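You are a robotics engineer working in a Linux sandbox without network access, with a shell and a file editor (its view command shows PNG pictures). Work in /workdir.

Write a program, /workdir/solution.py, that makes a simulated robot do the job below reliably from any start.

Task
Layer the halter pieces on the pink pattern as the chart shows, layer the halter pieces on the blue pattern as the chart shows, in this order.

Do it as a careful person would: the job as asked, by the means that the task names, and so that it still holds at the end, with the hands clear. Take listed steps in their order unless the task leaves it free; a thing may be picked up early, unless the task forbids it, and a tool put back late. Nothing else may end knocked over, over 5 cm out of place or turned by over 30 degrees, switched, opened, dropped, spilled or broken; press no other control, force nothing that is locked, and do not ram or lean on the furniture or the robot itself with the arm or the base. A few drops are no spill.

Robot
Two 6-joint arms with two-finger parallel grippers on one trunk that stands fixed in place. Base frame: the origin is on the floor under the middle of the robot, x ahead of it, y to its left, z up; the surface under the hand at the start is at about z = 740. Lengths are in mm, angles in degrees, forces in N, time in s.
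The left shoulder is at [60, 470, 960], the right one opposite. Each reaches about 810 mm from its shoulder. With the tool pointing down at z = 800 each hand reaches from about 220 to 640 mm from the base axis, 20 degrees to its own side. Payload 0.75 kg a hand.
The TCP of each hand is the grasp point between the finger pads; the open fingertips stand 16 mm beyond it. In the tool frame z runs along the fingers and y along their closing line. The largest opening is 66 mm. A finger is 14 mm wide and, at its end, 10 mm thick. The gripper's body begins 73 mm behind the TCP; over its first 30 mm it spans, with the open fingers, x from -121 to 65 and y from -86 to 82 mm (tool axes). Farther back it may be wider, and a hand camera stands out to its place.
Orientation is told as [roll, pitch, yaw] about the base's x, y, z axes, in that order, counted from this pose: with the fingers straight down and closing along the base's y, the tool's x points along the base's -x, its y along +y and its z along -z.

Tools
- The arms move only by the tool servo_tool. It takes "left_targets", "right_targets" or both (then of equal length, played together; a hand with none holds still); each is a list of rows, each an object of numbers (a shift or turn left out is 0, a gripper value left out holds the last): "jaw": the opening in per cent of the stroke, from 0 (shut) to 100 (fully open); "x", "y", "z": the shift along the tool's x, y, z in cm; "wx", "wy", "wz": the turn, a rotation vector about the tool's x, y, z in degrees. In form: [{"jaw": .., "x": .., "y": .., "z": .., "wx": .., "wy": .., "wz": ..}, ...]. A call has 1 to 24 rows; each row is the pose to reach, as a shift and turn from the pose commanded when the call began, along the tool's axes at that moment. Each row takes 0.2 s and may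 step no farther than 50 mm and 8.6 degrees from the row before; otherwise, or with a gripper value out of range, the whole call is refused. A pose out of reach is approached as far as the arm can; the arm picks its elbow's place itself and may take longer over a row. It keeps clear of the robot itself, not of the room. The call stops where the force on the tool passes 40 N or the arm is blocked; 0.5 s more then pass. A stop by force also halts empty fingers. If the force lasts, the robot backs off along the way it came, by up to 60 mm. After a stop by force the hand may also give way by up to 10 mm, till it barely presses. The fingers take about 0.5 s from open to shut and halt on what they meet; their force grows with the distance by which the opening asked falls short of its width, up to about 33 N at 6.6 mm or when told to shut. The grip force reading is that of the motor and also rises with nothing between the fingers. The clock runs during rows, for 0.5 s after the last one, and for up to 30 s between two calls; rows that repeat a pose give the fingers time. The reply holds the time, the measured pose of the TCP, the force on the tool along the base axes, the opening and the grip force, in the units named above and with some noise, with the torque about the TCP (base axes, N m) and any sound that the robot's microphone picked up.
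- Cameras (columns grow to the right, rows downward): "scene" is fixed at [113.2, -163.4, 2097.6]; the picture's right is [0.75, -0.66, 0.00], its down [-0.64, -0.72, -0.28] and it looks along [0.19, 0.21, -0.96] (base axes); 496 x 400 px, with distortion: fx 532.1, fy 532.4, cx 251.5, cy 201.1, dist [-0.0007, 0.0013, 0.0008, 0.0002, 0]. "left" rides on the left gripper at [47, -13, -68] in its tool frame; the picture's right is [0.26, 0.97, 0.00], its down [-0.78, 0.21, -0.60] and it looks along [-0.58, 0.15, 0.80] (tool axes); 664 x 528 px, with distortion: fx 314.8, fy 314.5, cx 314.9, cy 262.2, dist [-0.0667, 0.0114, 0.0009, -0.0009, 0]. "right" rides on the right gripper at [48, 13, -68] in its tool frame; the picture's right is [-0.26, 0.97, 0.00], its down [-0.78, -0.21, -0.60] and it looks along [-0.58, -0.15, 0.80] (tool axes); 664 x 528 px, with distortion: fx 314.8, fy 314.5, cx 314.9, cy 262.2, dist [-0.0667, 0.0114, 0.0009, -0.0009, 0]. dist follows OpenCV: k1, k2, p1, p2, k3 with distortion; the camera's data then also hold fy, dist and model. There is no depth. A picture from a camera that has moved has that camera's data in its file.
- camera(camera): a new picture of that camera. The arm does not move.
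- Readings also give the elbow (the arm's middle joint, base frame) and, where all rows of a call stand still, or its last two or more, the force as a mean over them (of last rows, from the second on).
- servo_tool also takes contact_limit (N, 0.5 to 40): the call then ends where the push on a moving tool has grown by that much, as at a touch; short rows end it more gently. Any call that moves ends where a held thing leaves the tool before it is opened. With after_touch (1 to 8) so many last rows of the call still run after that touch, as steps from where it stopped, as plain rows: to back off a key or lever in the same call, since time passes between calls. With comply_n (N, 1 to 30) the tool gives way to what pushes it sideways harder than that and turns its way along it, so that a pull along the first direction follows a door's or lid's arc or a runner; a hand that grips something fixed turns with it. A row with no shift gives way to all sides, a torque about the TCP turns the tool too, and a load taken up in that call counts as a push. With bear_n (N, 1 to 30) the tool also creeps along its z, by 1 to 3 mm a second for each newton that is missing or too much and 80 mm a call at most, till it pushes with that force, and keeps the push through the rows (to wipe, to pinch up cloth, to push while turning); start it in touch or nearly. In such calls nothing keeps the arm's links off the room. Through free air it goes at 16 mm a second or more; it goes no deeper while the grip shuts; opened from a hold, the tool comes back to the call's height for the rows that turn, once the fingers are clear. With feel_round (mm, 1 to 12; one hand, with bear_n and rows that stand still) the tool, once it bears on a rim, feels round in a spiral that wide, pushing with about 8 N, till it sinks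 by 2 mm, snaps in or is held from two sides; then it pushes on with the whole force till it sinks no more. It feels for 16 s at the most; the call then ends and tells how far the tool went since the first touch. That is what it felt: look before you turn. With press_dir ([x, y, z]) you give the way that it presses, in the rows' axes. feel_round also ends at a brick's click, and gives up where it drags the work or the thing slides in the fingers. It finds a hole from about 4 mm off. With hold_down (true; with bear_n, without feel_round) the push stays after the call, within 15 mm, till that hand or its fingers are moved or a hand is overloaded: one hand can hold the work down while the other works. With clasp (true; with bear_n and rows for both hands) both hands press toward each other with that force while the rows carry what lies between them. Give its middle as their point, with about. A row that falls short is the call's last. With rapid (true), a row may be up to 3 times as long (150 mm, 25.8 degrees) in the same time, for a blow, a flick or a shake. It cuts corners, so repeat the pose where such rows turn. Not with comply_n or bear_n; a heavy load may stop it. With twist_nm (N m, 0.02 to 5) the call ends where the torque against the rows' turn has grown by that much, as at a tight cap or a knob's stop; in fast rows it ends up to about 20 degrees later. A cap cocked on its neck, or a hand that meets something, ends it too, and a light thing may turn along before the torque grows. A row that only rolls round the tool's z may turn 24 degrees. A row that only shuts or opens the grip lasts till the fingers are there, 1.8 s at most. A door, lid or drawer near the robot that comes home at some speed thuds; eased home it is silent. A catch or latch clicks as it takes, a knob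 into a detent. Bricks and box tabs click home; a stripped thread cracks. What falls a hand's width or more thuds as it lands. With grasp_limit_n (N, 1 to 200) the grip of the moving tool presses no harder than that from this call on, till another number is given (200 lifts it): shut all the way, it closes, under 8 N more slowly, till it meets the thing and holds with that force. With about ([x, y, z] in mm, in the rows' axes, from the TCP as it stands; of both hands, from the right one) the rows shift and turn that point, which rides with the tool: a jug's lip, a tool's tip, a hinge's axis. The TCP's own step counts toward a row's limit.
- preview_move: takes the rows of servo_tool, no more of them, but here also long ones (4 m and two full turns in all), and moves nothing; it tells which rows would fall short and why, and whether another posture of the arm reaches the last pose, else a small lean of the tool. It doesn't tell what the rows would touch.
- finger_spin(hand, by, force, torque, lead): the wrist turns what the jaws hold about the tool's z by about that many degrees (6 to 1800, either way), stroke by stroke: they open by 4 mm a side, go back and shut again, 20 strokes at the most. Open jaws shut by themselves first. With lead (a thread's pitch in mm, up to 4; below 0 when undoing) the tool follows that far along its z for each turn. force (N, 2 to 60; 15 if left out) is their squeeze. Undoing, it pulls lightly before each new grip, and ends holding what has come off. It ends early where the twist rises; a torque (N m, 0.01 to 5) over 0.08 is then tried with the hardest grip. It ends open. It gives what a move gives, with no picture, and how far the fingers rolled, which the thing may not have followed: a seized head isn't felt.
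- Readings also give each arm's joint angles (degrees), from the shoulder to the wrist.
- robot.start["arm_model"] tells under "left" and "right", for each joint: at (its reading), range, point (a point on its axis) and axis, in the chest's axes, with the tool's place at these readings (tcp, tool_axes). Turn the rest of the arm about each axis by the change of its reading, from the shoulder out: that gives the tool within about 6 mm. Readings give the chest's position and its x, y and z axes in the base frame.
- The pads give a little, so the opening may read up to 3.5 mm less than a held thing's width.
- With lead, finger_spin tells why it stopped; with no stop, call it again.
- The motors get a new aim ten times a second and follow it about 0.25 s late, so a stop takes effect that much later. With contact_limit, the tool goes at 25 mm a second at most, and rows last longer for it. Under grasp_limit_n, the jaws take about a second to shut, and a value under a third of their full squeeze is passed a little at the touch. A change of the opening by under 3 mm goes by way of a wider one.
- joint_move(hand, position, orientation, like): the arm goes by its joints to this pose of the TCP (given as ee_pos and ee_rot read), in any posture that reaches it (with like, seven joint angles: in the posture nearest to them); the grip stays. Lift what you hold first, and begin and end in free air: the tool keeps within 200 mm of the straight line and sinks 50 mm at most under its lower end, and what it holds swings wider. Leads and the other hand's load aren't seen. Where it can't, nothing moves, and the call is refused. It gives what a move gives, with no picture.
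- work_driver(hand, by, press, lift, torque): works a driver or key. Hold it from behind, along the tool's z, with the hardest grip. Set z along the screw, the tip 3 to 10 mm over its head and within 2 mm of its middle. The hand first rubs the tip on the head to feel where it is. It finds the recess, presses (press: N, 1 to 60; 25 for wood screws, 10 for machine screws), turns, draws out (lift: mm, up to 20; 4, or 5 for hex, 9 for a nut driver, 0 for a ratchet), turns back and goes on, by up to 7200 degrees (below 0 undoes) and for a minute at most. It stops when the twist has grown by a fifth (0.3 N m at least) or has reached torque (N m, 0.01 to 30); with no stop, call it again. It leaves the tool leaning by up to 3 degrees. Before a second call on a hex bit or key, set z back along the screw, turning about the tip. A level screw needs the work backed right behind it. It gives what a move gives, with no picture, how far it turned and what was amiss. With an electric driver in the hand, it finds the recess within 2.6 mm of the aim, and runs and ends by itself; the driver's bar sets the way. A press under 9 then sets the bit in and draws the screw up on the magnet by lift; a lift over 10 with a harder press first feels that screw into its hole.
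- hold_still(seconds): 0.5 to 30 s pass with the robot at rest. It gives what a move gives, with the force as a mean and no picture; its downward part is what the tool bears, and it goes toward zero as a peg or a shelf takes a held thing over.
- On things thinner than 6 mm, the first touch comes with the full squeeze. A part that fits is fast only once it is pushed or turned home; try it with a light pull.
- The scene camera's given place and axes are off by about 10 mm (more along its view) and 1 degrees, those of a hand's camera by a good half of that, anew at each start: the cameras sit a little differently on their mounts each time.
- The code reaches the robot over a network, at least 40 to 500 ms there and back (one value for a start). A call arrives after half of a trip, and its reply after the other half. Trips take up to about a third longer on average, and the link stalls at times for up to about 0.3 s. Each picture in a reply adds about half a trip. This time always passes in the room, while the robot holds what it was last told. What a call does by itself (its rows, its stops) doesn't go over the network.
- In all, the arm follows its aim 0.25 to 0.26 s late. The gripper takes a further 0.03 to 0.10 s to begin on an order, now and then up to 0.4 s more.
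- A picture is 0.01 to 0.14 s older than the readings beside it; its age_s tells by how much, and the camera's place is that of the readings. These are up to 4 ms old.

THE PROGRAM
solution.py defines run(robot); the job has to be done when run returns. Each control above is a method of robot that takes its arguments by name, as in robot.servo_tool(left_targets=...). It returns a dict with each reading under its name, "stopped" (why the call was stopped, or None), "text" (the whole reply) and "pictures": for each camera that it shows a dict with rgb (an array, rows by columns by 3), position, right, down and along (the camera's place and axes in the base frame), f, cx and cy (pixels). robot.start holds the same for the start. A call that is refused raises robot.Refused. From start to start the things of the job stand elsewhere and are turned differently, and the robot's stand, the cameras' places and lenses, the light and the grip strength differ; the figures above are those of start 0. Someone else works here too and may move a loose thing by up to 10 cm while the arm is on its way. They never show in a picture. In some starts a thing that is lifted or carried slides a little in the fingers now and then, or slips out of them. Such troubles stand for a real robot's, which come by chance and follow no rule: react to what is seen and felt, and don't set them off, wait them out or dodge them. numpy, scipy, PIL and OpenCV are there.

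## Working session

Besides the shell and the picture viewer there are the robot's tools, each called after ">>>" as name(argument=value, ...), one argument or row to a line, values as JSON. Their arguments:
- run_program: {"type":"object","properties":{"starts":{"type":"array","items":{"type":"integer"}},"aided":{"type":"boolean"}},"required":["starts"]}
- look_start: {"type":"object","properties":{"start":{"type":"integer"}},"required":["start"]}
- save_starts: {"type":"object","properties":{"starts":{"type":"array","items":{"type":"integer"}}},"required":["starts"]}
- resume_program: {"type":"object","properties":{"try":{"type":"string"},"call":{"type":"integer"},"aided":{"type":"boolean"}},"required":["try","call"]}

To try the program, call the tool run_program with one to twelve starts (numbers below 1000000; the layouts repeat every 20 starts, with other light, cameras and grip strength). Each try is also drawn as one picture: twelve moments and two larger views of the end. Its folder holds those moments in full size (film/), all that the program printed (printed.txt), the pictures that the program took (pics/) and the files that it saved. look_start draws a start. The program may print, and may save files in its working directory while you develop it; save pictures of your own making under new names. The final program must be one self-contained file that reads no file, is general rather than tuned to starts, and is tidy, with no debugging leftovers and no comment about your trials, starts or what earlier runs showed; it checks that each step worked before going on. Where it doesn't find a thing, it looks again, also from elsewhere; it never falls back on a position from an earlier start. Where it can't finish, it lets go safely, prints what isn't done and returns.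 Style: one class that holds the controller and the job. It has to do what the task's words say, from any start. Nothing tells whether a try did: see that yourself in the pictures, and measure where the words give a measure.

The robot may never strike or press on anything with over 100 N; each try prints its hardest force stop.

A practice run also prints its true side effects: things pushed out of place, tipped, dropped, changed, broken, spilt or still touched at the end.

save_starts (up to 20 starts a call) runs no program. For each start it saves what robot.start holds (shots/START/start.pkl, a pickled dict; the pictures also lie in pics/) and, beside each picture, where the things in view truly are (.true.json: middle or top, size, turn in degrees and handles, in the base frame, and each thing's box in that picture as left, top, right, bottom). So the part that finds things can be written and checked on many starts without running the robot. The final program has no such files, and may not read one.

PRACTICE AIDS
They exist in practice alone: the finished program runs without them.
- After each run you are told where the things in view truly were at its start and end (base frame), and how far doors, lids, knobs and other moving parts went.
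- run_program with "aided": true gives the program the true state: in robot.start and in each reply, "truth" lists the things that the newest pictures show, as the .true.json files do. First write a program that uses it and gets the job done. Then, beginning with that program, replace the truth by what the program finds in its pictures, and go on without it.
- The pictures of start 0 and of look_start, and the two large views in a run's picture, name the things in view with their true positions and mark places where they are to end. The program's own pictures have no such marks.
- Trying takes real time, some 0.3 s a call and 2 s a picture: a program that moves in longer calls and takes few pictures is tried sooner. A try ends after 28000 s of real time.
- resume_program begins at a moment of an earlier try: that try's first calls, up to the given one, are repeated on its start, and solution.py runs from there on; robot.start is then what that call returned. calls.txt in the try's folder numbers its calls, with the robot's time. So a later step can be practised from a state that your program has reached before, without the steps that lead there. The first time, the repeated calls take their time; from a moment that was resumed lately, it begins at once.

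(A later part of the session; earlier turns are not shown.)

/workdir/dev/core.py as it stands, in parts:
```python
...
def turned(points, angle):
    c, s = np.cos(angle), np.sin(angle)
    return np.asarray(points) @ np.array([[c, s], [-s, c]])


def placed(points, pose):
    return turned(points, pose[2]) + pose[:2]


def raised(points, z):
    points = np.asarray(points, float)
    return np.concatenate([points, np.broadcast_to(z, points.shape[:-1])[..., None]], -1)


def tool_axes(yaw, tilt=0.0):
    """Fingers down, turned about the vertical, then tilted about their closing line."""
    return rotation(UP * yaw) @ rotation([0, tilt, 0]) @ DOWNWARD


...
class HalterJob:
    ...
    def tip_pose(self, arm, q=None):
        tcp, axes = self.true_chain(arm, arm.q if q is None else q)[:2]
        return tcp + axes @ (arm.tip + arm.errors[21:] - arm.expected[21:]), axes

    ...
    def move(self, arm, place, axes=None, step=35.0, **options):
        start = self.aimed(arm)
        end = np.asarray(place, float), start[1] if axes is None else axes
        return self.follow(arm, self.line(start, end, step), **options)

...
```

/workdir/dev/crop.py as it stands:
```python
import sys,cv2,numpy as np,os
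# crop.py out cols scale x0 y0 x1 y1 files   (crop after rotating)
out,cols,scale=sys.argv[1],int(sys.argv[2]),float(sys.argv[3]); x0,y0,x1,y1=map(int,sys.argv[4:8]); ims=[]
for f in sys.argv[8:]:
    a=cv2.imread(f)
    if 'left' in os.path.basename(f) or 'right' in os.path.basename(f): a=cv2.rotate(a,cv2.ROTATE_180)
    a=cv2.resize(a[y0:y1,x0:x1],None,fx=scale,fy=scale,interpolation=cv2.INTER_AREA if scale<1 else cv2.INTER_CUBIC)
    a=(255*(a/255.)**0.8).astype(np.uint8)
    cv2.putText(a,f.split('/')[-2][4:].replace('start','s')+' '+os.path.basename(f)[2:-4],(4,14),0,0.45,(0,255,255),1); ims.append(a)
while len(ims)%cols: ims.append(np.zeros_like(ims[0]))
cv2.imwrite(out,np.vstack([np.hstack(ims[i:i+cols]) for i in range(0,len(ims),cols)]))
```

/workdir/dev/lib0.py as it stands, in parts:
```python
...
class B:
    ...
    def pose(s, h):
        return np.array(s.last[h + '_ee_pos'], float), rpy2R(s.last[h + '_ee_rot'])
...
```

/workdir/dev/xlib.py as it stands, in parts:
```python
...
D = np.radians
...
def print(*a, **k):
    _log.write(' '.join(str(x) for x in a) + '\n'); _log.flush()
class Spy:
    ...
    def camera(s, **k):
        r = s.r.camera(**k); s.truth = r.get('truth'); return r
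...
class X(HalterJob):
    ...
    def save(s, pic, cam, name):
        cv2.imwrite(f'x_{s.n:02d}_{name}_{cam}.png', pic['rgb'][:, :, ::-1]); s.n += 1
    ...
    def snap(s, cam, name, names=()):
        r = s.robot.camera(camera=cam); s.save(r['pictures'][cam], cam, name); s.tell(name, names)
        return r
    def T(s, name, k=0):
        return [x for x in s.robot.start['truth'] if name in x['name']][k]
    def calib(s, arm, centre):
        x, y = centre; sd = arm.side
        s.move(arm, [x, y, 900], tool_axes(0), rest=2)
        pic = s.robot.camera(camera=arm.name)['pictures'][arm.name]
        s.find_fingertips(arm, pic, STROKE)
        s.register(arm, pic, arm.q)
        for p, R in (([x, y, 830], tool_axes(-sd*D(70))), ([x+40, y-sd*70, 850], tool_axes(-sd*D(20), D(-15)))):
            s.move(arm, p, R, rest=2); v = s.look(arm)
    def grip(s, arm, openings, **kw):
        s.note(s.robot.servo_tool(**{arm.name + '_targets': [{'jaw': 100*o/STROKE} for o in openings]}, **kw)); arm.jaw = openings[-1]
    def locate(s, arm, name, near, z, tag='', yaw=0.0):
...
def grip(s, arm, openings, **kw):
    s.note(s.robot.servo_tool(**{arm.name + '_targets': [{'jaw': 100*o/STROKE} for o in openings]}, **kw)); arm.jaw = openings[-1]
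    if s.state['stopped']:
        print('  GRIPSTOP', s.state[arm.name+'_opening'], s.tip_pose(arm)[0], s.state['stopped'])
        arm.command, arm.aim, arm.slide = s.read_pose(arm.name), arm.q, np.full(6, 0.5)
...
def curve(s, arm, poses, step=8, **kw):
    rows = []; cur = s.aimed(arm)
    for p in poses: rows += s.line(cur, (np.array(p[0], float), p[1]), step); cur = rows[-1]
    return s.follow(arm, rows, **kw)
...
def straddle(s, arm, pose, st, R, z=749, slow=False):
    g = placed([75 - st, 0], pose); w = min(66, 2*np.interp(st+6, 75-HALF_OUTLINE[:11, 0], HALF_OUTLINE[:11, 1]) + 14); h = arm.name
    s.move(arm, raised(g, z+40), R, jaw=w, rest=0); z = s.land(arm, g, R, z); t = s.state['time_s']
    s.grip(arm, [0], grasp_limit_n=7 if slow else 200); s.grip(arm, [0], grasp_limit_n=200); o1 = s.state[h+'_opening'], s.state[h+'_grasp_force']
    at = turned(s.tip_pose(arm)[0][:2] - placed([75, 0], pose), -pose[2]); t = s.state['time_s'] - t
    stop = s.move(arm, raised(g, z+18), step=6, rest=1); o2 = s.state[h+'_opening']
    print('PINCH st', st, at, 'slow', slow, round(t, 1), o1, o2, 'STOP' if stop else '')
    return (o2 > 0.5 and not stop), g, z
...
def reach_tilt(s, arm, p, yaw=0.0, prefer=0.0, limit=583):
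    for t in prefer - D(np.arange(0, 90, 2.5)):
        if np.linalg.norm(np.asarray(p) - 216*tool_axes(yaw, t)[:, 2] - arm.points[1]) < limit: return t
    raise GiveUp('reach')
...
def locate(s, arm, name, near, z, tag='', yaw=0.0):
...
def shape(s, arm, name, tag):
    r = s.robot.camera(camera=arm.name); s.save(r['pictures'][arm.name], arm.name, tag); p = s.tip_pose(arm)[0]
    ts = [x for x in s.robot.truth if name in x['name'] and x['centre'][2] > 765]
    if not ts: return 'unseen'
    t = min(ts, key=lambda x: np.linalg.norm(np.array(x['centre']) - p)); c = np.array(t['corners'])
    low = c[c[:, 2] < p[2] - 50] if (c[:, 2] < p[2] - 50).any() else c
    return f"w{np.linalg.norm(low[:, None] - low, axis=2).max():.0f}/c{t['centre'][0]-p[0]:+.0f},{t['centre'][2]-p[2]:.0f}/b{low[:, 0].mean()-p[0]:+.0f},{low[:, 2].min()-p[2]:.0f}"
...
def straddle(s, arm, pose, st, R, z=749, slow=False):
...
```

>>> run_program(
  starts=[4,5,6,8,9,10],
  aided=true,
)

```text
start 4: the program ran to its end; ended at 261 s after 155 calls; force stops 4, the hardest at 40 N; side effects: none; picture: runs/015_start4/film.png
truly, at the start (base frame, mm): gold piece middle [330.0, 316.0, 750.0]; gold piece middle [505.0, -30.0, 750.0]; mesh piece middle [471.0, 143.0, 750.0]; mesh piece middle [294.0, -376.0, 750.0]; lining piece middle [295.0, -30.0, 750.0]; lining piece middle [470.0, -203.0, 750.0]; triangle cup middle [476.0, 316.0, 763.0]; triangle cup middle [476.0, -376.0, 763.0]; pink pattern middle [312.0, 143.0, 751.0], turned -90.0 degrees; blue pattern middle [312.0, -203.0, 751.0], turned -90.0 degrees; green work board middle [400.0, -30.0, 744.0], turned -90.0 degrees; black thumb nut middle [715.0, -230.0, 1175.0], turned -90.0 degrees
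truly, at the end (base frame, mm): gold piece middle [334.0, 332.0, 757.0]; gold piece middle [385.0, -79.0, 762.0]; mesh piece middle [472.0, 143.0, 751.0]; mesh piece middle [297.0, -377.0, 750.0]; lining piece middle [306.0, -60.0, 759.0]; lining piece middle [467.0, -202.0, 750.0]; triangle cup middle [476.0, 316.0, 763.0]; triangle cup middle [476.0, -376.0, 763.0]; pink pattern middle [312.0, 143.0, 751.0], turned -90.0 degrees; blue pattern middle [312.0, -203.0, 751.0], turned -90.0 degrees; green work board middle [400.0, -30.0, 744.0], turned -90.0 degrees

start 5: the program ran to its end; ended at 251 s after 164 calls; force stops 2, the hardest at 40 N; side effects: none; picture: runs/015_start5/film.png
truly, at the start (base frame, mm): gold piece middle [329.0, 316.0, 750.0]; gold piece middle [505.0, -30.0, 750.0]; mesh piece middle [471.0, 143.0, 750.0]; mesh piece middle [295.0, -376.0, 750.0]; lining piece middle [295.0, -30.0, 750.0]; lining piece middle [471.0, -203.0, 750.0]; triangle cup middle [476.0, 316.0, 763.0]; triangle cup middle [476.0, -376.0, 763.0]; pink pattern middle [312.0, 143.0, 751.0], turned -90.0 degrees; blue pattern middle [312.0, -203.0, 751.0], turned -90.0 degrees; green work board middle [400.0, -30.0, 744.0], turned -90.0 degrees; black thumb nut middle [715.0, -230.0, 1175.0], turned -90.0 degrees
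truly, at the end (base frame, mm): gold piece middle [333.0, 320.0, 757.0]; gold piece middle [354.0, -19.0, 757.0]; mesh piece middle [478.0, 138.0, 750.0]; mesh piece middle [297.0, -389.0, 750.0]; lining piece middle [305.0, -25.0, 765.0]; lining piece middle [469.0, -227.0, 764.0]; triangle cup middle [476.0, 316.0, 763.0]; triangle cup middle [476.0, -376.0, 763.0]; pink pattern middle [312.0, 143.0, 751.0], turned -90.0 degrees; blue pattern middle [312.0, -203.0, 751.0], turned -90.0 degrees; green work board middle [400.0, -30.0, 744.0], turned -90.0 degrees

start 6: the program ran to its end; ended at 264 s after 165 calls; force stops 4, the hardest at 40 N; side effects: none; picture: runs/015_start6/film.png
truly, at the start (base frame, mm): gold piece middle [330.0, 316.0, 750.0]; gold piece middle [505.0, -30.0, 750.0]; mesh piece middle [471.0, 143.0, 750.0]; mesh piece middle [294.0, -376.0, 750.0]; lining piece middle [295.0, -30.0, 750.0]; lining piece middle [470.0, -203.0, 750.0]; triangle cup middle [476.0, 316.0, 763.0]; triangle cup middle [476.0, -376.0, 763.0]; pink pattern middle [312.0, 143.0, 751.0], turned -90.0 degrees; blue pattern middle [312.0, -203.0, 751.0], turned -90.0 degrees; green work board middle [400.0, -30.0, 744.0], turned -90.0 degrees
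truly, at the end (base frame, mm): gold piece middle [331.0, 312.0, 764.0]; gold piece middle [394.0, -12.0, 750.0]; mesh piece middle [469.0, 143.0, 750.0]; mesh piece middle [303.0, -375.0, 750.0]; lining piece middle [303.0, 1.0, 757.0]; lining piece middle [465.0, -200.0, 757.0]; triangle cup middle [476.0, 316.0, 763.0]; triangle cup middle [476.0, -376.0, 763.0]; pink pattern middle [312.0, 143.0, 751.0], turned -90.0 degrees; blue pattern middle [312.0, -203.0, 751.0], turned -90.0 degrees; green work board middle [400.0, -30.0, 744.0], turned -90.0 degrees; chart middle [738.0, -247.0, 873.0], turned -88.0 degrees

start 8: the program ran to its end; ended at 216 s after 144 calls; force stops 3, the hardest at 40 N; side effects: none; picture: runs/015_start8/film.png
truly, at the start (base frame, mm): gold piece middle [329.0, 316.0, 750.0]; gold piece middle [505.0, -30.0, 750.0]; mesh piece middle [471.0, 143.0, 750.0]; mesh piece middle [295.0, -376.0, 750.0]; lining piece middle [295.0, -30.0, 750.0]; lining piece middle [471.0, -203.0, 750.0]; triangle cup middle [476.0, 316.0, 763.0]; triangle cup middle [476.0, -376.0, 763.0]; pink pattern middle [312.0, 143.0, 751.0], turned -90.0 degrees; blue pattern middle [312.0, -203.0, 751.0], turned -90.0 degrees; green work board middle [400.0, -30.0, 744.0], turned -90.0 degrees; empty bobbin middle [715.0, 150.0, 1175.0], turned -90.0 degrees; brass thumb nut middle [715.0, 205.0, 1175.0], turned -90.0 degrees; black thumb nut middle [715.0, -230.0, 1175.0], turned -90.0 degrees; tension spring middle [715.0, 260.0, 1177.0], turned -90.0 degrees; black thumb nut middle [715.0, -290.0, 1175.0], turned -90.0 degrees
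truly, at the end (base frame, mm): gold piece middle [326.0, 313.0, 750.0]; gold piece middle [371.0, -52.0, 756.0]; mesh piece middle [471.0, 143.0, 750.0]; mesh piece middle [295.0, -382.0, 750.0]; lining piece middle [295.0, -22.0, 761.0]; lining piece middle [471.0, -203.0, 750.0]; triangle cup middle [476.0, 316.0, 763.0]; triangle cup middle [476.0, -376.0, 763.0]; pink pattern middle [312.0, 143.0, 751.0], turned -90.0 degrees; blue pattern middle [312.0, -203.0, 751.0], turned -90.0 degrees; green work board middle [400.0, -30.0, 744.0], turned -90.0 degrees

start 9: the program ran to its end; ended at 257 s after 161 calls; force stops 4, the hardest at 40 N; side effects: none; picture: runs/015_start9/film.png
truly, at the start (base frame, mm): gold piece middle [330.0, 316.0, 750.0]; gold piece middle [505.0, -30.0, 750.0]; mesh piece middle [471.0, 143.0, 750.0]; mesh piece middle [294.0, -376.0, 750.0]; lining piece middle [295.0, -30.0, 750.0]; lining piece middle [470.0, -203.0, 750.0]; triangle cup middle [476.0, 316.0, 763.0]; triangle cup middle [476.0, -376.0, 763.0]; pink pattern middle [312.0, 143.0, 751.0], turned -90.0 degrees; blue pattern middle [312.0, -203.0, 751.0], turned -90.0 degrees; green work board middle [400.0, -30.0, 744.0], turned -90.0 degrees; empty bobbin middle [715.0, 150.0, 1175.0], turned -90.0 degrees
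truly, at the end (base frame, mm): gold piece middle [323.0, 316.0, 760.0]; gold piece middle [371.0, -18.0, 751.0]; mesh piece middle [471.0, 143.0, 750.0]; mesh piece middle [302.0, -355.0, 755.0]; lining piece middle [299.0, -37.0, 769.0]; lining piece middle [468.0, -208.0, 762.0]; triangle cup middle [476.0, 316.0, 763.0]; triangle cup middle [476.0, -376.0, 763.0]; pink pattern middle [312.0, 143.0, 751.0], turned -90.0 degrees; blue pattern middle [312.0, -203.0, 751.0], turned -90.0 degrees; green work board middle [400.0, -30.0, 744.0], turned -90.0 degrees

start 10: the program ran to its end; ended at 253 s after 170 calls; force stops 3, the hardest at 40 N; side effects: none; picture: runs/015_start10/film.png
truly, at the start (base frame, mm): gold piece middle [330.0, 316.0, 750.0]; gold piece middle [505.0, -30.0, 750.0]; mesh piece middle [471.0, 143.0, 750.0]; mesh piece middle [294.0, -376.0, 750.0]; lining piece middle [295.0, -30.0, 750.0]; lining piece middle [470.0, -203.0, 750.0]; triangle cup middle [476.0, 316.0, 763.0]; triangle cup middle [476.0, -376.0, 763.0]; pink pattern middle [312.0, 143.0, 751.0], turned -90.0 degrees; blue pattern middle [312.0, -203.0, 751.0], turned -90.0 degrees; green work board middle [400.0, -30.0, 744.0], turned -90.0 degrees; empty bobbin middle [715.0, 150.0, 1175.0], turned -90.0 degrees; brass thumb nut middle [715.0, 205.0, 1175.0], turned -90.0 degrees; chart middle [723.0, -211.0, 873.0], turned -88.0 degrees
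truly, at the end (base frame, mm): gold piece middle [334.0, 310.0, 762.0]; gold piece middle [368.0, -29.0, 753.0]; mesh piece middle [475.0, 133.0, 750.0]; mesh piece middle [298.0, -377.0, 750.0]; lining piece middle [302.0, -29.0, 753.0]; lining piece middle [471.0, -201.0, 751.0]; triangle cup middle [476.0, 316.0, 763.0]; triangle cup middle [476.0, -376.0, 763.0]; pink pattern middle [312.0, 143.0, 751.0], turned -90.0 degrees; blue pattern middle [312.0, -203.0, 751.0], turned -90.0 degrees; green work board middle [400.0, -30.0, 744.0], turned -90.0 degrees; chart middle [723.0, -211.0, 873.0], turned -88.0 degrees
```

```bash
cd /workdir && for n in 4 5 6 8 9 10; do grep "^R " runs/015_start$n/log.txt | sed "s/^R/$n/"; done | sort -k2,2 -k3,3 -k5,5 | cut -c1-170; grep -h "Error\|GiveUp" runs/015_*/log.txt
```

```text
10 gold st3 at-4,-1 cock0 C stops1 w107/c+36,-48/b+27,-99 w107/c+33,-48/b+22,-98 w94/c+37,-57/b+30,-110 w103/c+35,-65/b+27,-121
4 gold st3 at-3,1 cock0 B stops1 w136/c+28,-37/b+41,-87 w137/c+36,-47/b+49,-93 w140/c+36,-58/b+46,-103 w143/c+33,-67/b+40,-116
6 gold st3 at-2,-2 cock0 B stops1 w94/c+36,-51/b+31,-107 w98/c+36,-51/b+33,-104 w95/c+35,-59/b+33,-114 w88/c+34,-69/b+31,-121
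6 gold st3 at-5,-1 cock0 B stops1 w121/c+29,-42/b+22,-94 w88/c+29,-54/b+22,-108 w99/c+31,-62/b+28,-116 w101/c+31,-70/b+28,-123
4 gold st3 at-2,-1 cock20 A stops1 w114/c+32,-45/b+24,-96 w111/c+33,-45/b+23,-97 w98/c+32,-64/b+28,-117 w100/c+33,-56/b+28,-109
5 gold st3 at-2,-3 cock20 A stops1 w101/c+27,-50/b+21,-103 w107/c+26,-50/b+18,-101 w98/c+28,-67/b+23,-121 w100/c+29,-59/b+22,-112
10 gold st6 at-7,-1 cock0 B stops0 w105/c+30,-39/b+22,-92 w104/c+31,-50/b+20,-100 w107/c+35,-58/b+23,-109 w100/c+35,-66/b+27,-120
8 gold st6 at-7,-2 cock0 C stops1 w145/c+32,-48/b+34,-93 w145/c+32,-48/b+34,-95 w146/c+32,-57/b+34,-102 w145/c+32,-65/b+35,-109
9 gold st6 at-6,-1 cock20 A stops1 w102/c+40,-28/b+68,-76 w110/c+41,-28/b+68,-73 w122/c+41,-50/b+58,-97 w112/c+41,-40/b+62,-86
5 gold st6 at-8,1 cock5 C stops0 w145/c+24,-33/b+24,-78 w145/c+28,-48/b+29,-97 w145/c+31,-59/b+32,-104 w144/c+29,-69/b+26,-119
8 gold st6 at-7,2 cock5 C stops0 w99/c+26,-34/b+24,-87 w90/c+31,-46/b+29,-98 w83/c+29,-58/b+26,-111 w80/c+28,-66/b+23,-119
9 gold st6 at-7,-1 cock5 B stops0 w100/c+25,-40/b+13,-91 w110/c+29,-51/b+19,-103 w88/c+29,-65/b+29,-118 w91/c+26,-73/b+23,-126
4 lini st3 at-4,1 cock0 B stops1 w125/c-18,-69/b+0,-118 w120/c-14,-72/b-2,-124 w122/c-14,-75/b-2,-127 w117/c-13,-80/b-1,-137
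4 lini st3 at1,3 cock20 C stops0 w128/c-19,-65/b-2,-114 w124/c-19,-66/b-3,-116 w108/c-17,-78/b-9,-133 w95/c-21,-73/b-18,-127
5 lini st3 at-1,1 cock20 C stops0 w96/c-22,-63/b-16,-115 w84/c-24,-63/b-22,-115 w86/c-25,-73/b-22,-126 w84/c-23,-69/b-21,-121
9 lini st3 at-2,1 cock20 A stops0 w114/c-29,-48/b-19,-100 w111/c-27,-48/b-16,-101 w104/c-29,-66/b-25,-120 w108/c-30,-58/b-19,-110
9 lini st3 at-3,-2 cock20 B stops1 w128/c-27,-41/b-15,-95 w126/c-26,-41/b-14,-95 w121/c-32,-58/b-24,-111 w121/c-31,-50/b-20,-104
10 lini st6 at-4,0 cock0 B stops1 w126/c-23,-55/b-11,-110 w125/c-25,-54/b-13,-108 w120/c-26,-61/b-13,-115 w105/c-25,-69/b-20,-124
10 lini st6 at-4,1 cock0 A stops0 w113/c-22,-62/b-15,-116 w104/c-22,-62/b-17,-116 w97/c-23,-68/b-20,-121 w102/c-27,-69/b-22,-122
6 lini st6 at-5,1 cock0 C stops1 w79/c-24,-60/b-27,-110 w82/c-22,-60/b-21,-112 w85/c-22,-66/b-19,-119 w91/c-19,-72/b-14,-125
8 lini st6 at-8,1 cock0 C stops1 w131/c-28,-47/b-20,-98 w125/c-27,-48/b-20,-100 w124/c-29,-55/b-22,-107 w112/c-28,-63/b-18,-115
5 lini st6 at-6,1 cock20 A stops0 w123/c-29,-45/b-21,-97 w126/c-26,-44/b-11,-95 w118/c-31,-60/b-19,-114 w121/c-30,-53/b-21,-106
6 lini st6 at-0,-4 cock20 A stops0 w99/c-23,-51/b-19,-104 w88/c-25,-52/b-24,-103 w86/c-26,-69/b-25,-121 w91/c-26,-61/b-24,-114
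8 lining 3 cock 0 FAILED
10 mesh 3 cock 0 FAILED
4 mesh 3 cock 0 FAILED
8 mesh 3 cock 0 FAILED
6 mesh 3 cock 20 FAILED
9 mesh 3 cock 20 FAILED
8 mesh st3 at-3,3 cock0 B stops1 w138/c-18,-71/b-8,-118 w137/c-14,-70/b-2,-121 w139/c-17,-75/b-6,-123 w138/c-15,-79/b-4,-129
9 mesh st3 at-1,-3 cock20 A stops1 w129/c-29,-51/b-19,-105 w125/c-28,-50/b-15,-103 w128/c-30,-66/b-20,-120 w131/c-30,-60/b-21,-113
5 mesh st6 at-5,1 cock0 A stops1 w139/c-28,-57/b-21,-105 w138/c-28,-57/b-23,-105 w136/c-25,-62/b-15,-114 w134/c-30,-66/b-19,-114
6 mesh st6 at-7,-1 cock0 B stops1 w142/c-27,-50/b-22,-96 w142/c-26,-49/b-23,-97 w141/c-26,-57/b-19,-104 w141/c-25,-64/b-18,-109
4 mesh st6 at-4,0 cock20 C stops0 w139/c-30,-42/b-21,-87 w139/c-29,-42/b-20,-89 w140/c-30,-59/b-22,-104 w140/c-31,-52/b-24,-96
10 mesh st6 at-4,1 cock5 C stops0 w127/c-26,-53/b-17,-107 w123/c-20,-57/b-6,-112 w120/c-22,-64/b-9,-118 w124/c-21,-69/b-7,-124
5 mesh st6 at-4,2 cock5 C stops0 w123/c-29,-50/b-18,-103 w117/c-32,-51/b-23,-103 w125/c-29,-60/b-17,-113 w125/c-28,-67/b-15,-121
```

```bash
cd /workdir && cat >> dev/xlib.py <<'E'
def flatness(s, arm, name, tag, save=True):
    r = s.robot.camera(camera=arm.name); p = s.tip_pose(arm)[0]
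    if save: s.save(r['pictures'][arm.name], arm.name, tag)
    ts = [x for x in s.robot.truth if name in x['name']]
    if not ts: return None
    t = min(ts, key=lambda x: np.linalg.norm(np.array(x['centre']) - p)); c = np.array(t['corners'])
    return np.array(t['centre']) - [p[0], p[1], 749], np.linalg.norm(c[:, None, 1] - c[:, 1], axis=-1).max(), t['top_z'] - p[2]
X.flatness = flatness
E
cat > dev/e12.py <<'E'
def experiment(robot):
    s = X(Spy(robot)); rng = np.random.default_rng(int(robot.start['pictures']['left']['rgb'].sum()))
    L, arm = s.arms['left'], s.arms['right']; h = 'right'; P = np.array(s.T('blue')['centre'][:2]); s.calib(arm, P + [60, -60])
    s.move(L, [300, 130, 830], tool_axes(D(-80), D(-30)), rest=2)
    for name, k in (('lining', 0), ('lining', 1)):
        near = np.array(s.T(name, k)['centre'][:2]); pose, tz = s.locate(arm, name, near, 751); u = turned([1, 0], pose[2]); v = turned(u, np.pi/2)
        t0 = s.reach_tilt(arm, raised(placed([70, 0], pose), 750)); R = tool_axes(0, t0); d0 = np.degrees(t0)
        ok, g, z = s.straddle(arm, pose, 7, R)
        if not ok: s.grip(arm, [50]); s.move(arm, raised(g, 850)); continue
        def way(pts): return [(raised(p, z + dz), tool_axes(0, s.reach_tilt(arm, raised(p, z + dz), 0, D(t)))) for p, dz, t in pts]
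        s.snap('left', 'lifted')
        for a, b in ((30, 45), (80, 90), (110, 150)):
            s.curve(arm, way([(g - u*a, b, 0)]), step=12, rest=1)
            if k == 0: s.snap('left', f'up{b}')
        b = np.array([235.0, -30.0])
        for var, pts in dict(slack=((10, 125), (15, 100), (60, 75), (104, 46), (130, 20), (144, 5)),
                             drag=((-20, 125), (-15, 100), (40, 95), (90, 75), (125, 40), (144, 5))).items():
            s.curve(arm, way([(b + u*20, 150, 0)]), step=20, rest=0)
            for i, (a, dz) in enumerate(pts):
                s.curve(arm, way([(b + u*a, dz, 0)]), rest=1); s.snap('left', f'{var}{i}')
                if i == 0: print(s.shape(arm, name, 'own'))
            print(var, s.flatness(arm, name, 'end'))
            s.curve(arm, way([(b + u*114, 45, 0), (b + u*50, 105, 0)]), step=12, rest=0)
        s.curve(arm, way([(b + u*30, 150, 0), ([440, 20 if k == 0 else -203], 150, 0), ([440, 20 if k == 0 else -203], 70, 0)]), step=25, rest=0); s.grip(arm, [50]); s.move(arm, [400, -100, 900])
E
cat dev/core.py dev/xlib.py dev/e12.py > solution.py; python3 -c "import ast;ast.parse(open('solution.py').read())"
```

```text
(no output)
```

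>>> run_program(
  starts=[5,6],
  aided=true,
)

```text
start 5: the program ran to its end; ended at 137 s after 113 calls; force stops 1, the hardest at 40 N; side effects: none; picture: runs/016_start5/film.png
truly, at the start (base frame, mm): gold piece middle [329.0, 316.0, 750.0]; gold piece middle [505.0, -30.0, 750.0]; mesh piece middle [471.0, 143.0, 750.0]; mesh piece middle [295.0, -376.0, 750.0]; lining piece middle [295.0, -30.0, 750.0]; lining piece middle [471.0, -203.0, 750.0]; triangle cup middle [476.0, 316.0, 763.0]; triangle cup middle [476.0, -376.0, 763.0]; pink pattern middle [312.0, 143.0, 751.0], turned -90.0 degrees; blue pattern middle [312.0, -203.0, 751.0], turned -90.0 degrees; green work board middle [400.0, -30.0, 744.0], turned -90.0 degrees; black thumb nut middle [715.0, -230.0, 1175.0], turned -90.0 degrees
truly, at the end (base frame, mm): gold piece middle [329.0, 316.0, 750.0]; gold piece middle [505.0, -30.0, 750.0]; mesh piece middle [471.0, 143.0, 750.0]; mesh piece middle [295.0, -376.0, 750.0]; lining piece middle [422.0, -2.0, 760.0]; lining piece middle [398.0, -226.0, 761.0]; triangle cup middle [476.0, 316.0, 763.0]; triangle cup middle [476.0, -376.0, 763.0]; pink pattern middle [312.0, 143.0, 751.0], turned -90.0 degrees; blue pattern middle [312.0, -203.0, 751.0], turned -90.0 degrees; green work board middle [400.0, -30.0, 744.0], turned -90.0 degrees; chart middle [747.0, -241.0, 873.0], turned -96.0 degrees; black thumb nut middle [715.0, -230.0, 1175.0], turned -90.0 degrees

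start 6: the program ran to its end; ended at 156 s after 114 calls; force stops 2, the hardest at 40 N; side effects: none; picture: runs/016_start6/film.png
truly, at the start (base frame, mm): gold piece middle [330.0, 316.0, 750.0]; gold piece middle [505.0, -30.0, 750.0]; mesh piece middle [471.0, 143.0, 750.0]; mesh piece middle [294.0, -376.0, 750.0]; lining piece middle [295.0, -30.0, 750.0]; lining piece middle [470.0, -203.0, 750.0]; triangle cup middle [476.0, 316.0, 763.0]; triangle cup middle [476.0, -376.0, 763.0]; pink pattern middle [312.0, 143.0, 751.0], turned -90.0 degrees; blue pattern middle [312.0, -203.0, 751.0], turned -90.0 degrees; green work board middle [400.0, -30.0, 744.0], turned -90.0 degrees
truly, at the end (base frame, mm): gold piece middle [330.0, 316.0, 750.0]; gold piece middle [505.0, -30.0, 750.0]; mesh piece middle [471.0, 143.0, 750.0]; mesh piece middle [294.0, -376.0, 750.0]; lining piece middle [393.0, -1.0, 757.0]; lining piece middle [404.0, -181.0, 757.0]; triangle cup middle [476.0, 316.0, 763.0]; triangle cup middle [476.0, -376.0, 763.0]; pink pattern middle [312.0, 143.0, 751.0], turned -90.0 degrees; blue pattern middle [312.0, -203.0, 751.0], turned -90.0 degrees; green work board middle [400.0, -30.0, 744.0], turned -90.0 degrees; chart middle [738.0, -247.0, 873.0], turned -88.0 degrees; black thumb nut middle [715.0, -230.0, 1175.0], turned -90.0 degrees; black thumb nut middle [715.0, -290.0, 1175.0], turned -90.0 degrees; winder bed middle [760.0, -30.0, 1200.0], turned -90.0 degrees
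```

```bash
cd /workdir && grep -hv land runs/016_start*/log.txt | cut -c1-150; python3 dev/crop.py tmp/a.png 6 0.62 170 170 500 450 $(ls runs/016_start5/x_*left.png | head -30) $(ls runs/016_start6/x_*left.png | head -16 | tail -12)
```

```text
  piece [312.7 -27.9] -0.0 91 91 top 750.0
  GRIPSTOP 23.7 [381.8 -27.9 749.4] stopped in row 1 (right hand): the force on the tool passed its limit at 40 N (the readings are from after the sto
PINCH st 7 [-6.2  0.1] stops 1 (1.5, 21.4) 1.5 
w127/c-28,-48/b-17,-100
slack (array([-84.4,  14.1,   9. ]), np.float64(124.85191228010886), np.float64(18.57723626861616))
w91/c-26,-51/b-32,-101
drag (array([-84.9,   0.3,   6. ]), np.float64(106.18380290797651), np.float64(17.774290637708532))
  piece [ 489.2 -201.3] -0.0 97 97 top 750.0
PINCH st 7 [-8.4  0.3] stops 0 (1.6, 20.8) 1.6 
w113/c-26,-53/b-13,-107
slack (array([45. , 27.2, 11. ]), np.float64(113.91224692718514), np.float64(21.640907196657395))
w117/c-21,-53/b-18,-106
drag (array([43.2, 27.6, 11. ]), np.float64(113.91224692718514), np.float64(21.53010503929113))
  piece [312.2 -29. ] -0.0 86 87 top 750.0
  GRIPSTOP 31.4 [381.5 -29.4 750.2] stopped in row 1 (right hand): the force on the tool passed its limit at 40 N (the readings are from after the sto
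PINCH st 7 [-6.  -0.2] stops 1 (1.6, 33.2) 1.6 
w92/c-18,-63/b-13,-116
slack (array([-83. ,  26.1,   9. ]), np.float64(125.99206324209474), np.float64(15.031563675563689))
w84/c-16,-64/b-11,-119
drag (array([-88. ,  10.9,   6. ]), np.float64(112.57886124845996), np.float64(12.243613639714681))
  piece [ 488.7 -202.5] -0.0 94 94 top 750.0
  GRIPSTOP 1.3 [ 557.9 -203.2  750.5] stopped in row 1 (right hand): the force on the tool passed its limit at 40 N (the readings are from after the s
PINCH st 7 [-5.7 -0.7] stops 1 (1.3, 31.5) 1.3 
w132/c-30,-50/b-23,-103
slack (array([16.3, 29.7,  8. ]), np.float64(105.51777101512333), np.float64(23.242255387696105))
w140/c-30,-50/b-24,-94
drag (array([13.3, 30.3,  7. ]), np.float64(107.49883720301351), np.float64(21.22223827024061))
```

View /workdir/tmp/a.png

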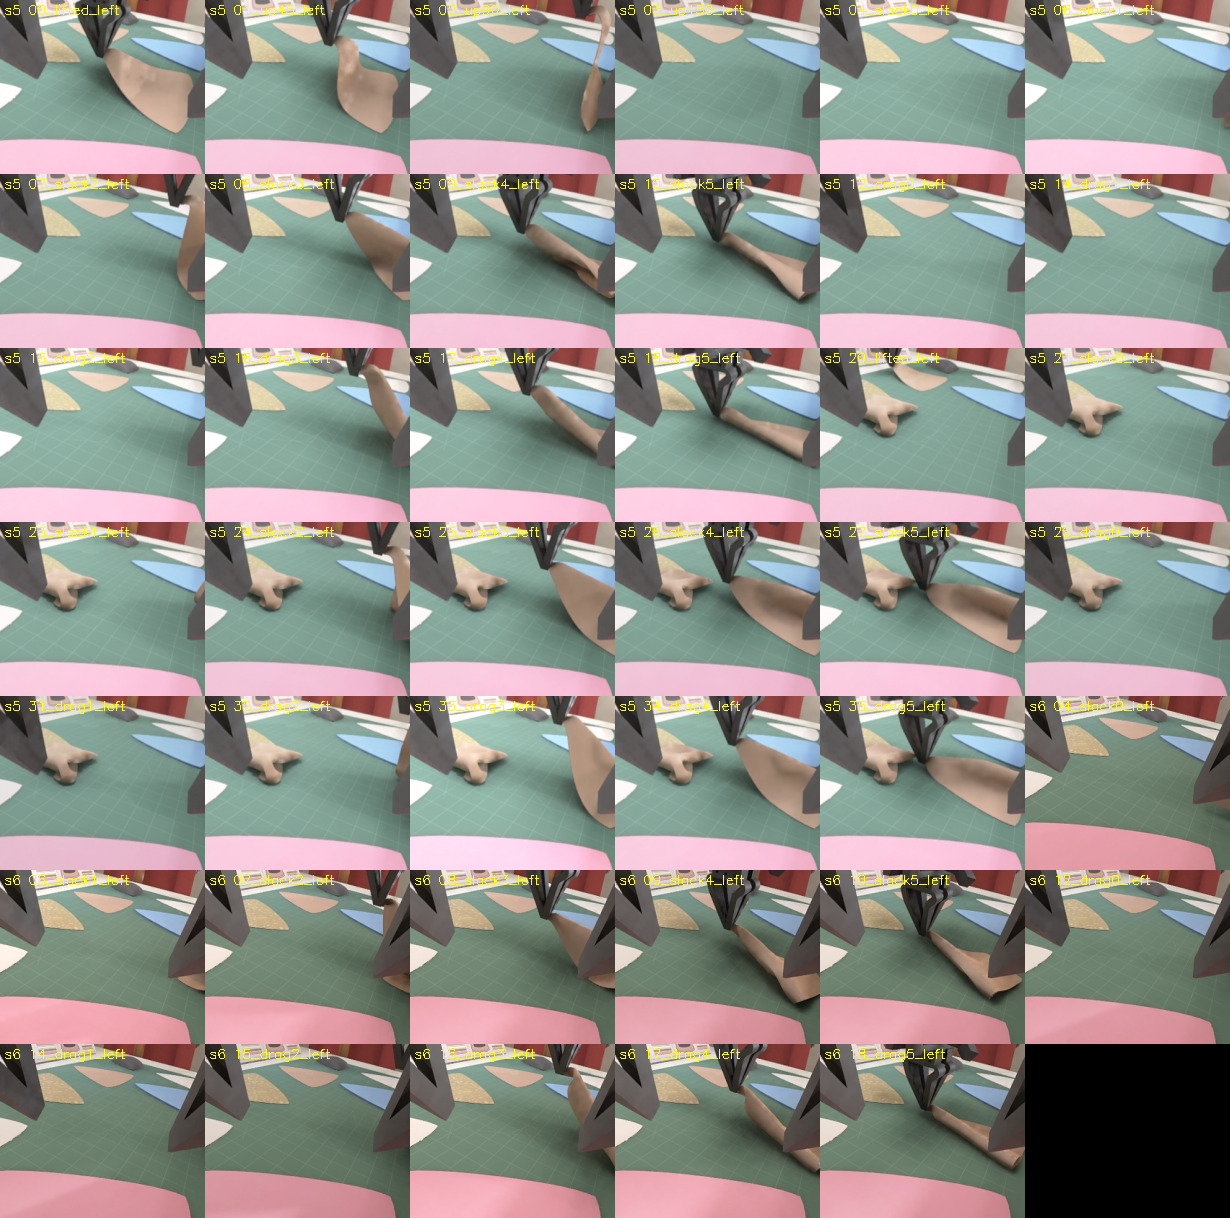

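```bash
cd /workdir && python3 - <<'E'
import glob,re,cv2,numpy as np
ims=[]
for n in (4,5,6,8,9,10):
    rows=[l.split() for l in open(f'runs/015_start{n}/log.txt') if l.startswith('R ') and 'FAILED' not in l]
    fs=sorted(f for f in glob.glob(f'runs/015_start{n}/x_*') if re.search(r'[a-z]1_(left|right)',f))
    for r,f in zip(rows,fs):
        if 'gold' in f: continue
        a=cv2.rotate(cv2.imread(f),cv2.ROTATE_180); x=350 if 'left' in f else 340
        a=a[258:528,x-150:x+150].copy(); a=(255*(a/255.)**0.7).astype(np.uint8)
        cv2.putText(a,f'{n} '+' '.join(r[1:5])+' '+r[8][:4],(2,14),0,0.42,(0,255,255),1); ims.append((r[1],r[8][1:4].strip('/').zfill(3),a))
ims=[a for _,_,a in sorted(ims,key=lambda t:t[:2])]
while len(ims)%5: ims.append(ims[0]*0)
cv2.imwrite('tmp/a.png',np.vstack([np.hstack(ims[i:i+5]) for i in range(0,len(ims),5)]))
E
which gcc cc clang tcc g++; python3 -c "import numba" ; python3 -c "import mujoco"
```

```text
which: no gcc in (/usr/local/sbin:/usr/local/bin:/usr/sbin:/usr/bin:/sbin:/bin)
which: no cc in (/usr/local/sbin:/usr/local/bin:/usr/sbin:/usr/bin:/sbin:/bin)
which: no clang in (/usr/local/sbin:/usr/local/bin:/usr/sbin:/usr/bin:/sbin:/bin)
which: no tcc in (/usr/local/sbin:/usr/local/bin:/usr/sbin:/usr/bin:/sbin:/bin)
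which: no g++ in (/usr/local/sbin:/usr/local/bin:/usr/sbin:/usr/bin:/sbin:/bin)
Traceback (most recent call last):
  File "<string>", line 1, in <module>
    import numba
ModuleNotFoundError: No module named 'numba'
```

View /workdir/tmp/a.png

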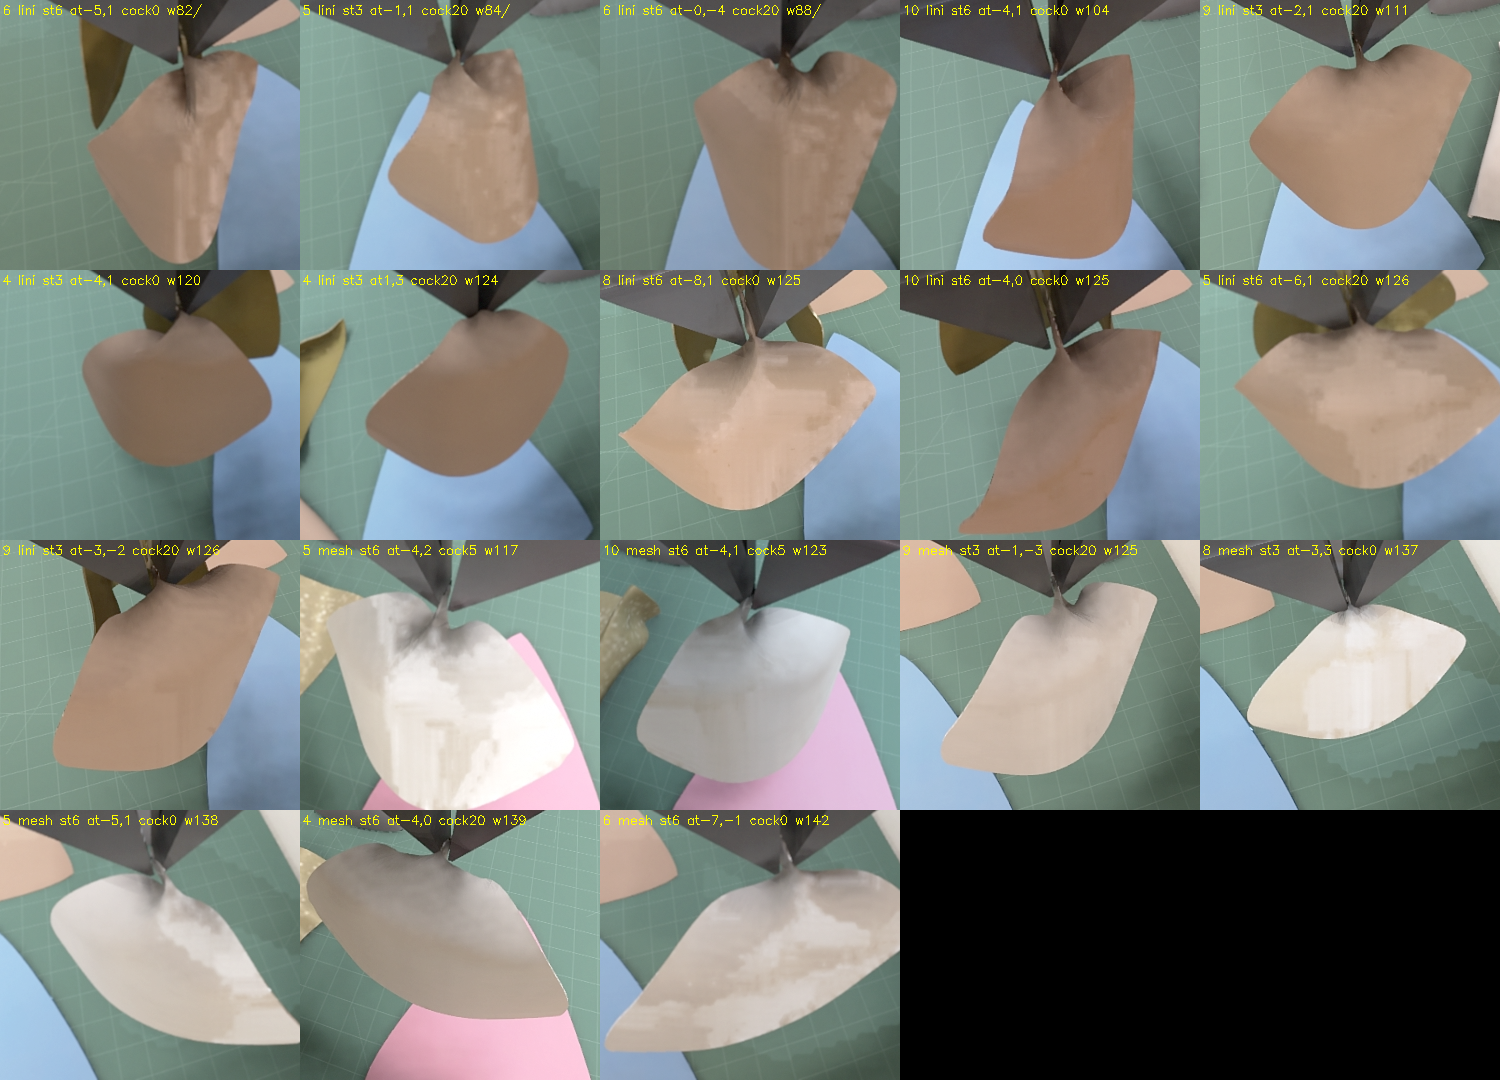

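```bash
cd /workdir && python3 -c "import mujoco; print(mujoco.__version__)"; nproc; free -g | head -2
```

```text
3.10.0
2
               total        used        free      shared  buff/cache   available
Mem:               3           0           3           0           0           3
```

```bash
cd /workdir && cat >> dev/xlib.py <<'E'
def flatness(s, arm, name, tag, d, save=True):
    r = s.robot.camera(camera=arm.name); p = s.tip_pose(arm)[0]
    if save: s.save(r['pictures'][arm.name], arm.name, tag)
    ts = [x for x in s.robot.truth if name in x['name']]
    if not ts: return None
    t = min(ts, key=lambda x: np.linalg.norm(np.array(x['centre'][:2]) - p[:2] + 80*d)); c = np.array(t['corners']); v = turned(d, np.pi/2); m = np.array(t['centre'][:2]) - p[:2]
    return dict(w=int(np.ptp(c[:, :2] @ v)), z=int(t['centre'][2] - 749), a=int(m @ d), l=int(m @ v))
X.flatness = flatness
E
cat > dev/e13.py <<'E'
END = ((104, 0, 46, 0, 0), (130, 0, 20, 0, 0), (144, 0, 5, 0, 0))
S = dict(
 U1=((10, 0, 125, 0, 0), (15, 0, 100, 0, 0), (60, 0, 75, 0, 0)) + END,
 U2=((-25, 0, 125, 0, 0), (-20, 0, 105, 0, 0), (30, 0, 98, 0, 0), (75, 0, 85, 0, 0), (115, 0, 58, 0, 0), (138, 0, 25, 0, 0), (144, 0, 5, 0, 0)),
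 U3=((5, 0, 125, 0, 0), (10, 0, 105, 0, 0), (22, 30, 96, 0, 0), (36, -30, 90, 0, 0), (50, 30, 84, 0, 0), (64, -30, 77, 0, 0), (85, 15, 65, 0, 0)) + END,
 U4=((5, 0, 125, 0, 0), (10, 0, 105, 0, 0), (22, 0, 96, 0, 40), (36, 0, 90, 0, -40), (50, 0, 84, 0, 40), (64, 0, 77, 0, -40), (85, 0, 65, 0, 0)) + END,
 U5=((10, 0, 125, 38, 0), (15, 0, 88, 38, 0), (60, 0, 66, 38, 0), (104, 0, 42, 15, 0)) + END[1:],
 U6=((10, 0, 145, -30, 0), (15, 0, 118, -30, 0), (65, 0, 92, -30, 0), (108, 0, 56, -20, 0), (132, 0, 24, -10, 0), (144, 0, 5, 0, 0)),
 U7=((45, 0, 130, 0, 0), (40, 0, 100, 0, 0), (10, 0, 80, 0, 0), (-10, 0, 62, 0, 0), (40, 0, 62, 0, 0), (100, 0, 62, 0, 0), (135, 0, 50, 0, 0), (160, 0, 20, 0, 0), (168, 0, 5, 0, 0)),
 U8=((0, 0, 125, 0, 0), (25, 0, 100, 0, 0), (65, 0, 75, 0, 0)) + END,
 F1=((-15, 0, 130, 0, 0), (-15, 0, 105, 0, 0), (-5, 0, 85, 0, 0), (30, 0, 65, 0, 0), (70, 0, 45, 0, 0), (115, 0, 22, 0, 0)))
def experiment(robot):
    s = X(Spy(robot)); rng = np.random.default_rng(int(robot.start['pictures']['left']['rgb'].sum()))
    arm = s.arms['right']; h = 'right'; P = np.array(s.T('blue')['centre'][:2]); s.calib(arm, P + [60, -60])
    for name, k in (('lining', 0), ('gold', 1), ('lining', 1), ('mesh', 1)):
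        near = np.array(s.T(name, k)['centre'][:2]); pose, tz = s.locate(arm, name, near, 751); u = turned([1, 0], pose[2]); sg = -np.sign(u[0])
        if tz > 752: continue
        t0 = s.reach_tilt(arm, raised(placed([70, 0], pose), 750)); R = tool_axes(0, t0); d0 = np.degrees(t0)
        ok, g, z = s.straddle(arm, pose, 7, R)
        if not ok: s.grip(arm, [50]); s.move(arm, raised(g, 850)); continue
        def way(pts): return [(raised(p, z + dz), tool_axes(D(yw), s.reach_tilt(arm, raised(p, z + dz), D(yw), D(t)))) for p, dz, t, yw in pts]
        s.curve(arm, way([(g - u*a, b, 0, 0) for a, b in ((30, 45), (70, 95), (80, 150))]), step=12, rest=0)
        for var in rng.permutation(list(S)):
            d = np.array([-sg, 0.0]) * (-1 if var[0] == 'F' else 1); v = turned(d, np.pi/2); b = np.array([250.0 if d[0] > 0 else 400, -40.0])
            pts = [(b + d*a + v*l, dz, -sg*c, yw) for a, l, dz, c, yw in S[var]]
            s.curve(arm, way([(pts[0][0], 150, pts[0][2], 0)]), step=20, rest=0); s.curve(arm, way(pts[:1]), rest=2); hang = s.shape(arm, name, 'hang' + var)
            s.curve(arm, way(pts[1:]), step=45 if var == 'U8' else 9, rest=1)
            print('R', name, k, var, hang.split('/')[0], s.flatness(arm, name, 'end' + var, d)); e = pts[-1][0]
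            s.curve(arm, way([(e - d*30, 48, 0, 0), (e - d*85, 105, 0, 0), (e - d*95, 150, 0, 0)]), step=14, rest=0)
            if s.state[h + '_opening'] < 0.5: print('LOST'); break
        s.curve(arm, way([([320, -210], 160, 0, 0), ([320, -210], 90, 0, 0)]), step=25, rest=0); s.grip(arm, [50]); s.move(arm, [350, -150, 900])
E
cat dev/core.py dev/xlib.py dev/e13.py > solution.py; python3 -c "import ast;ast.parse(open('solution.py').read())"
```

```text
(no output)
```

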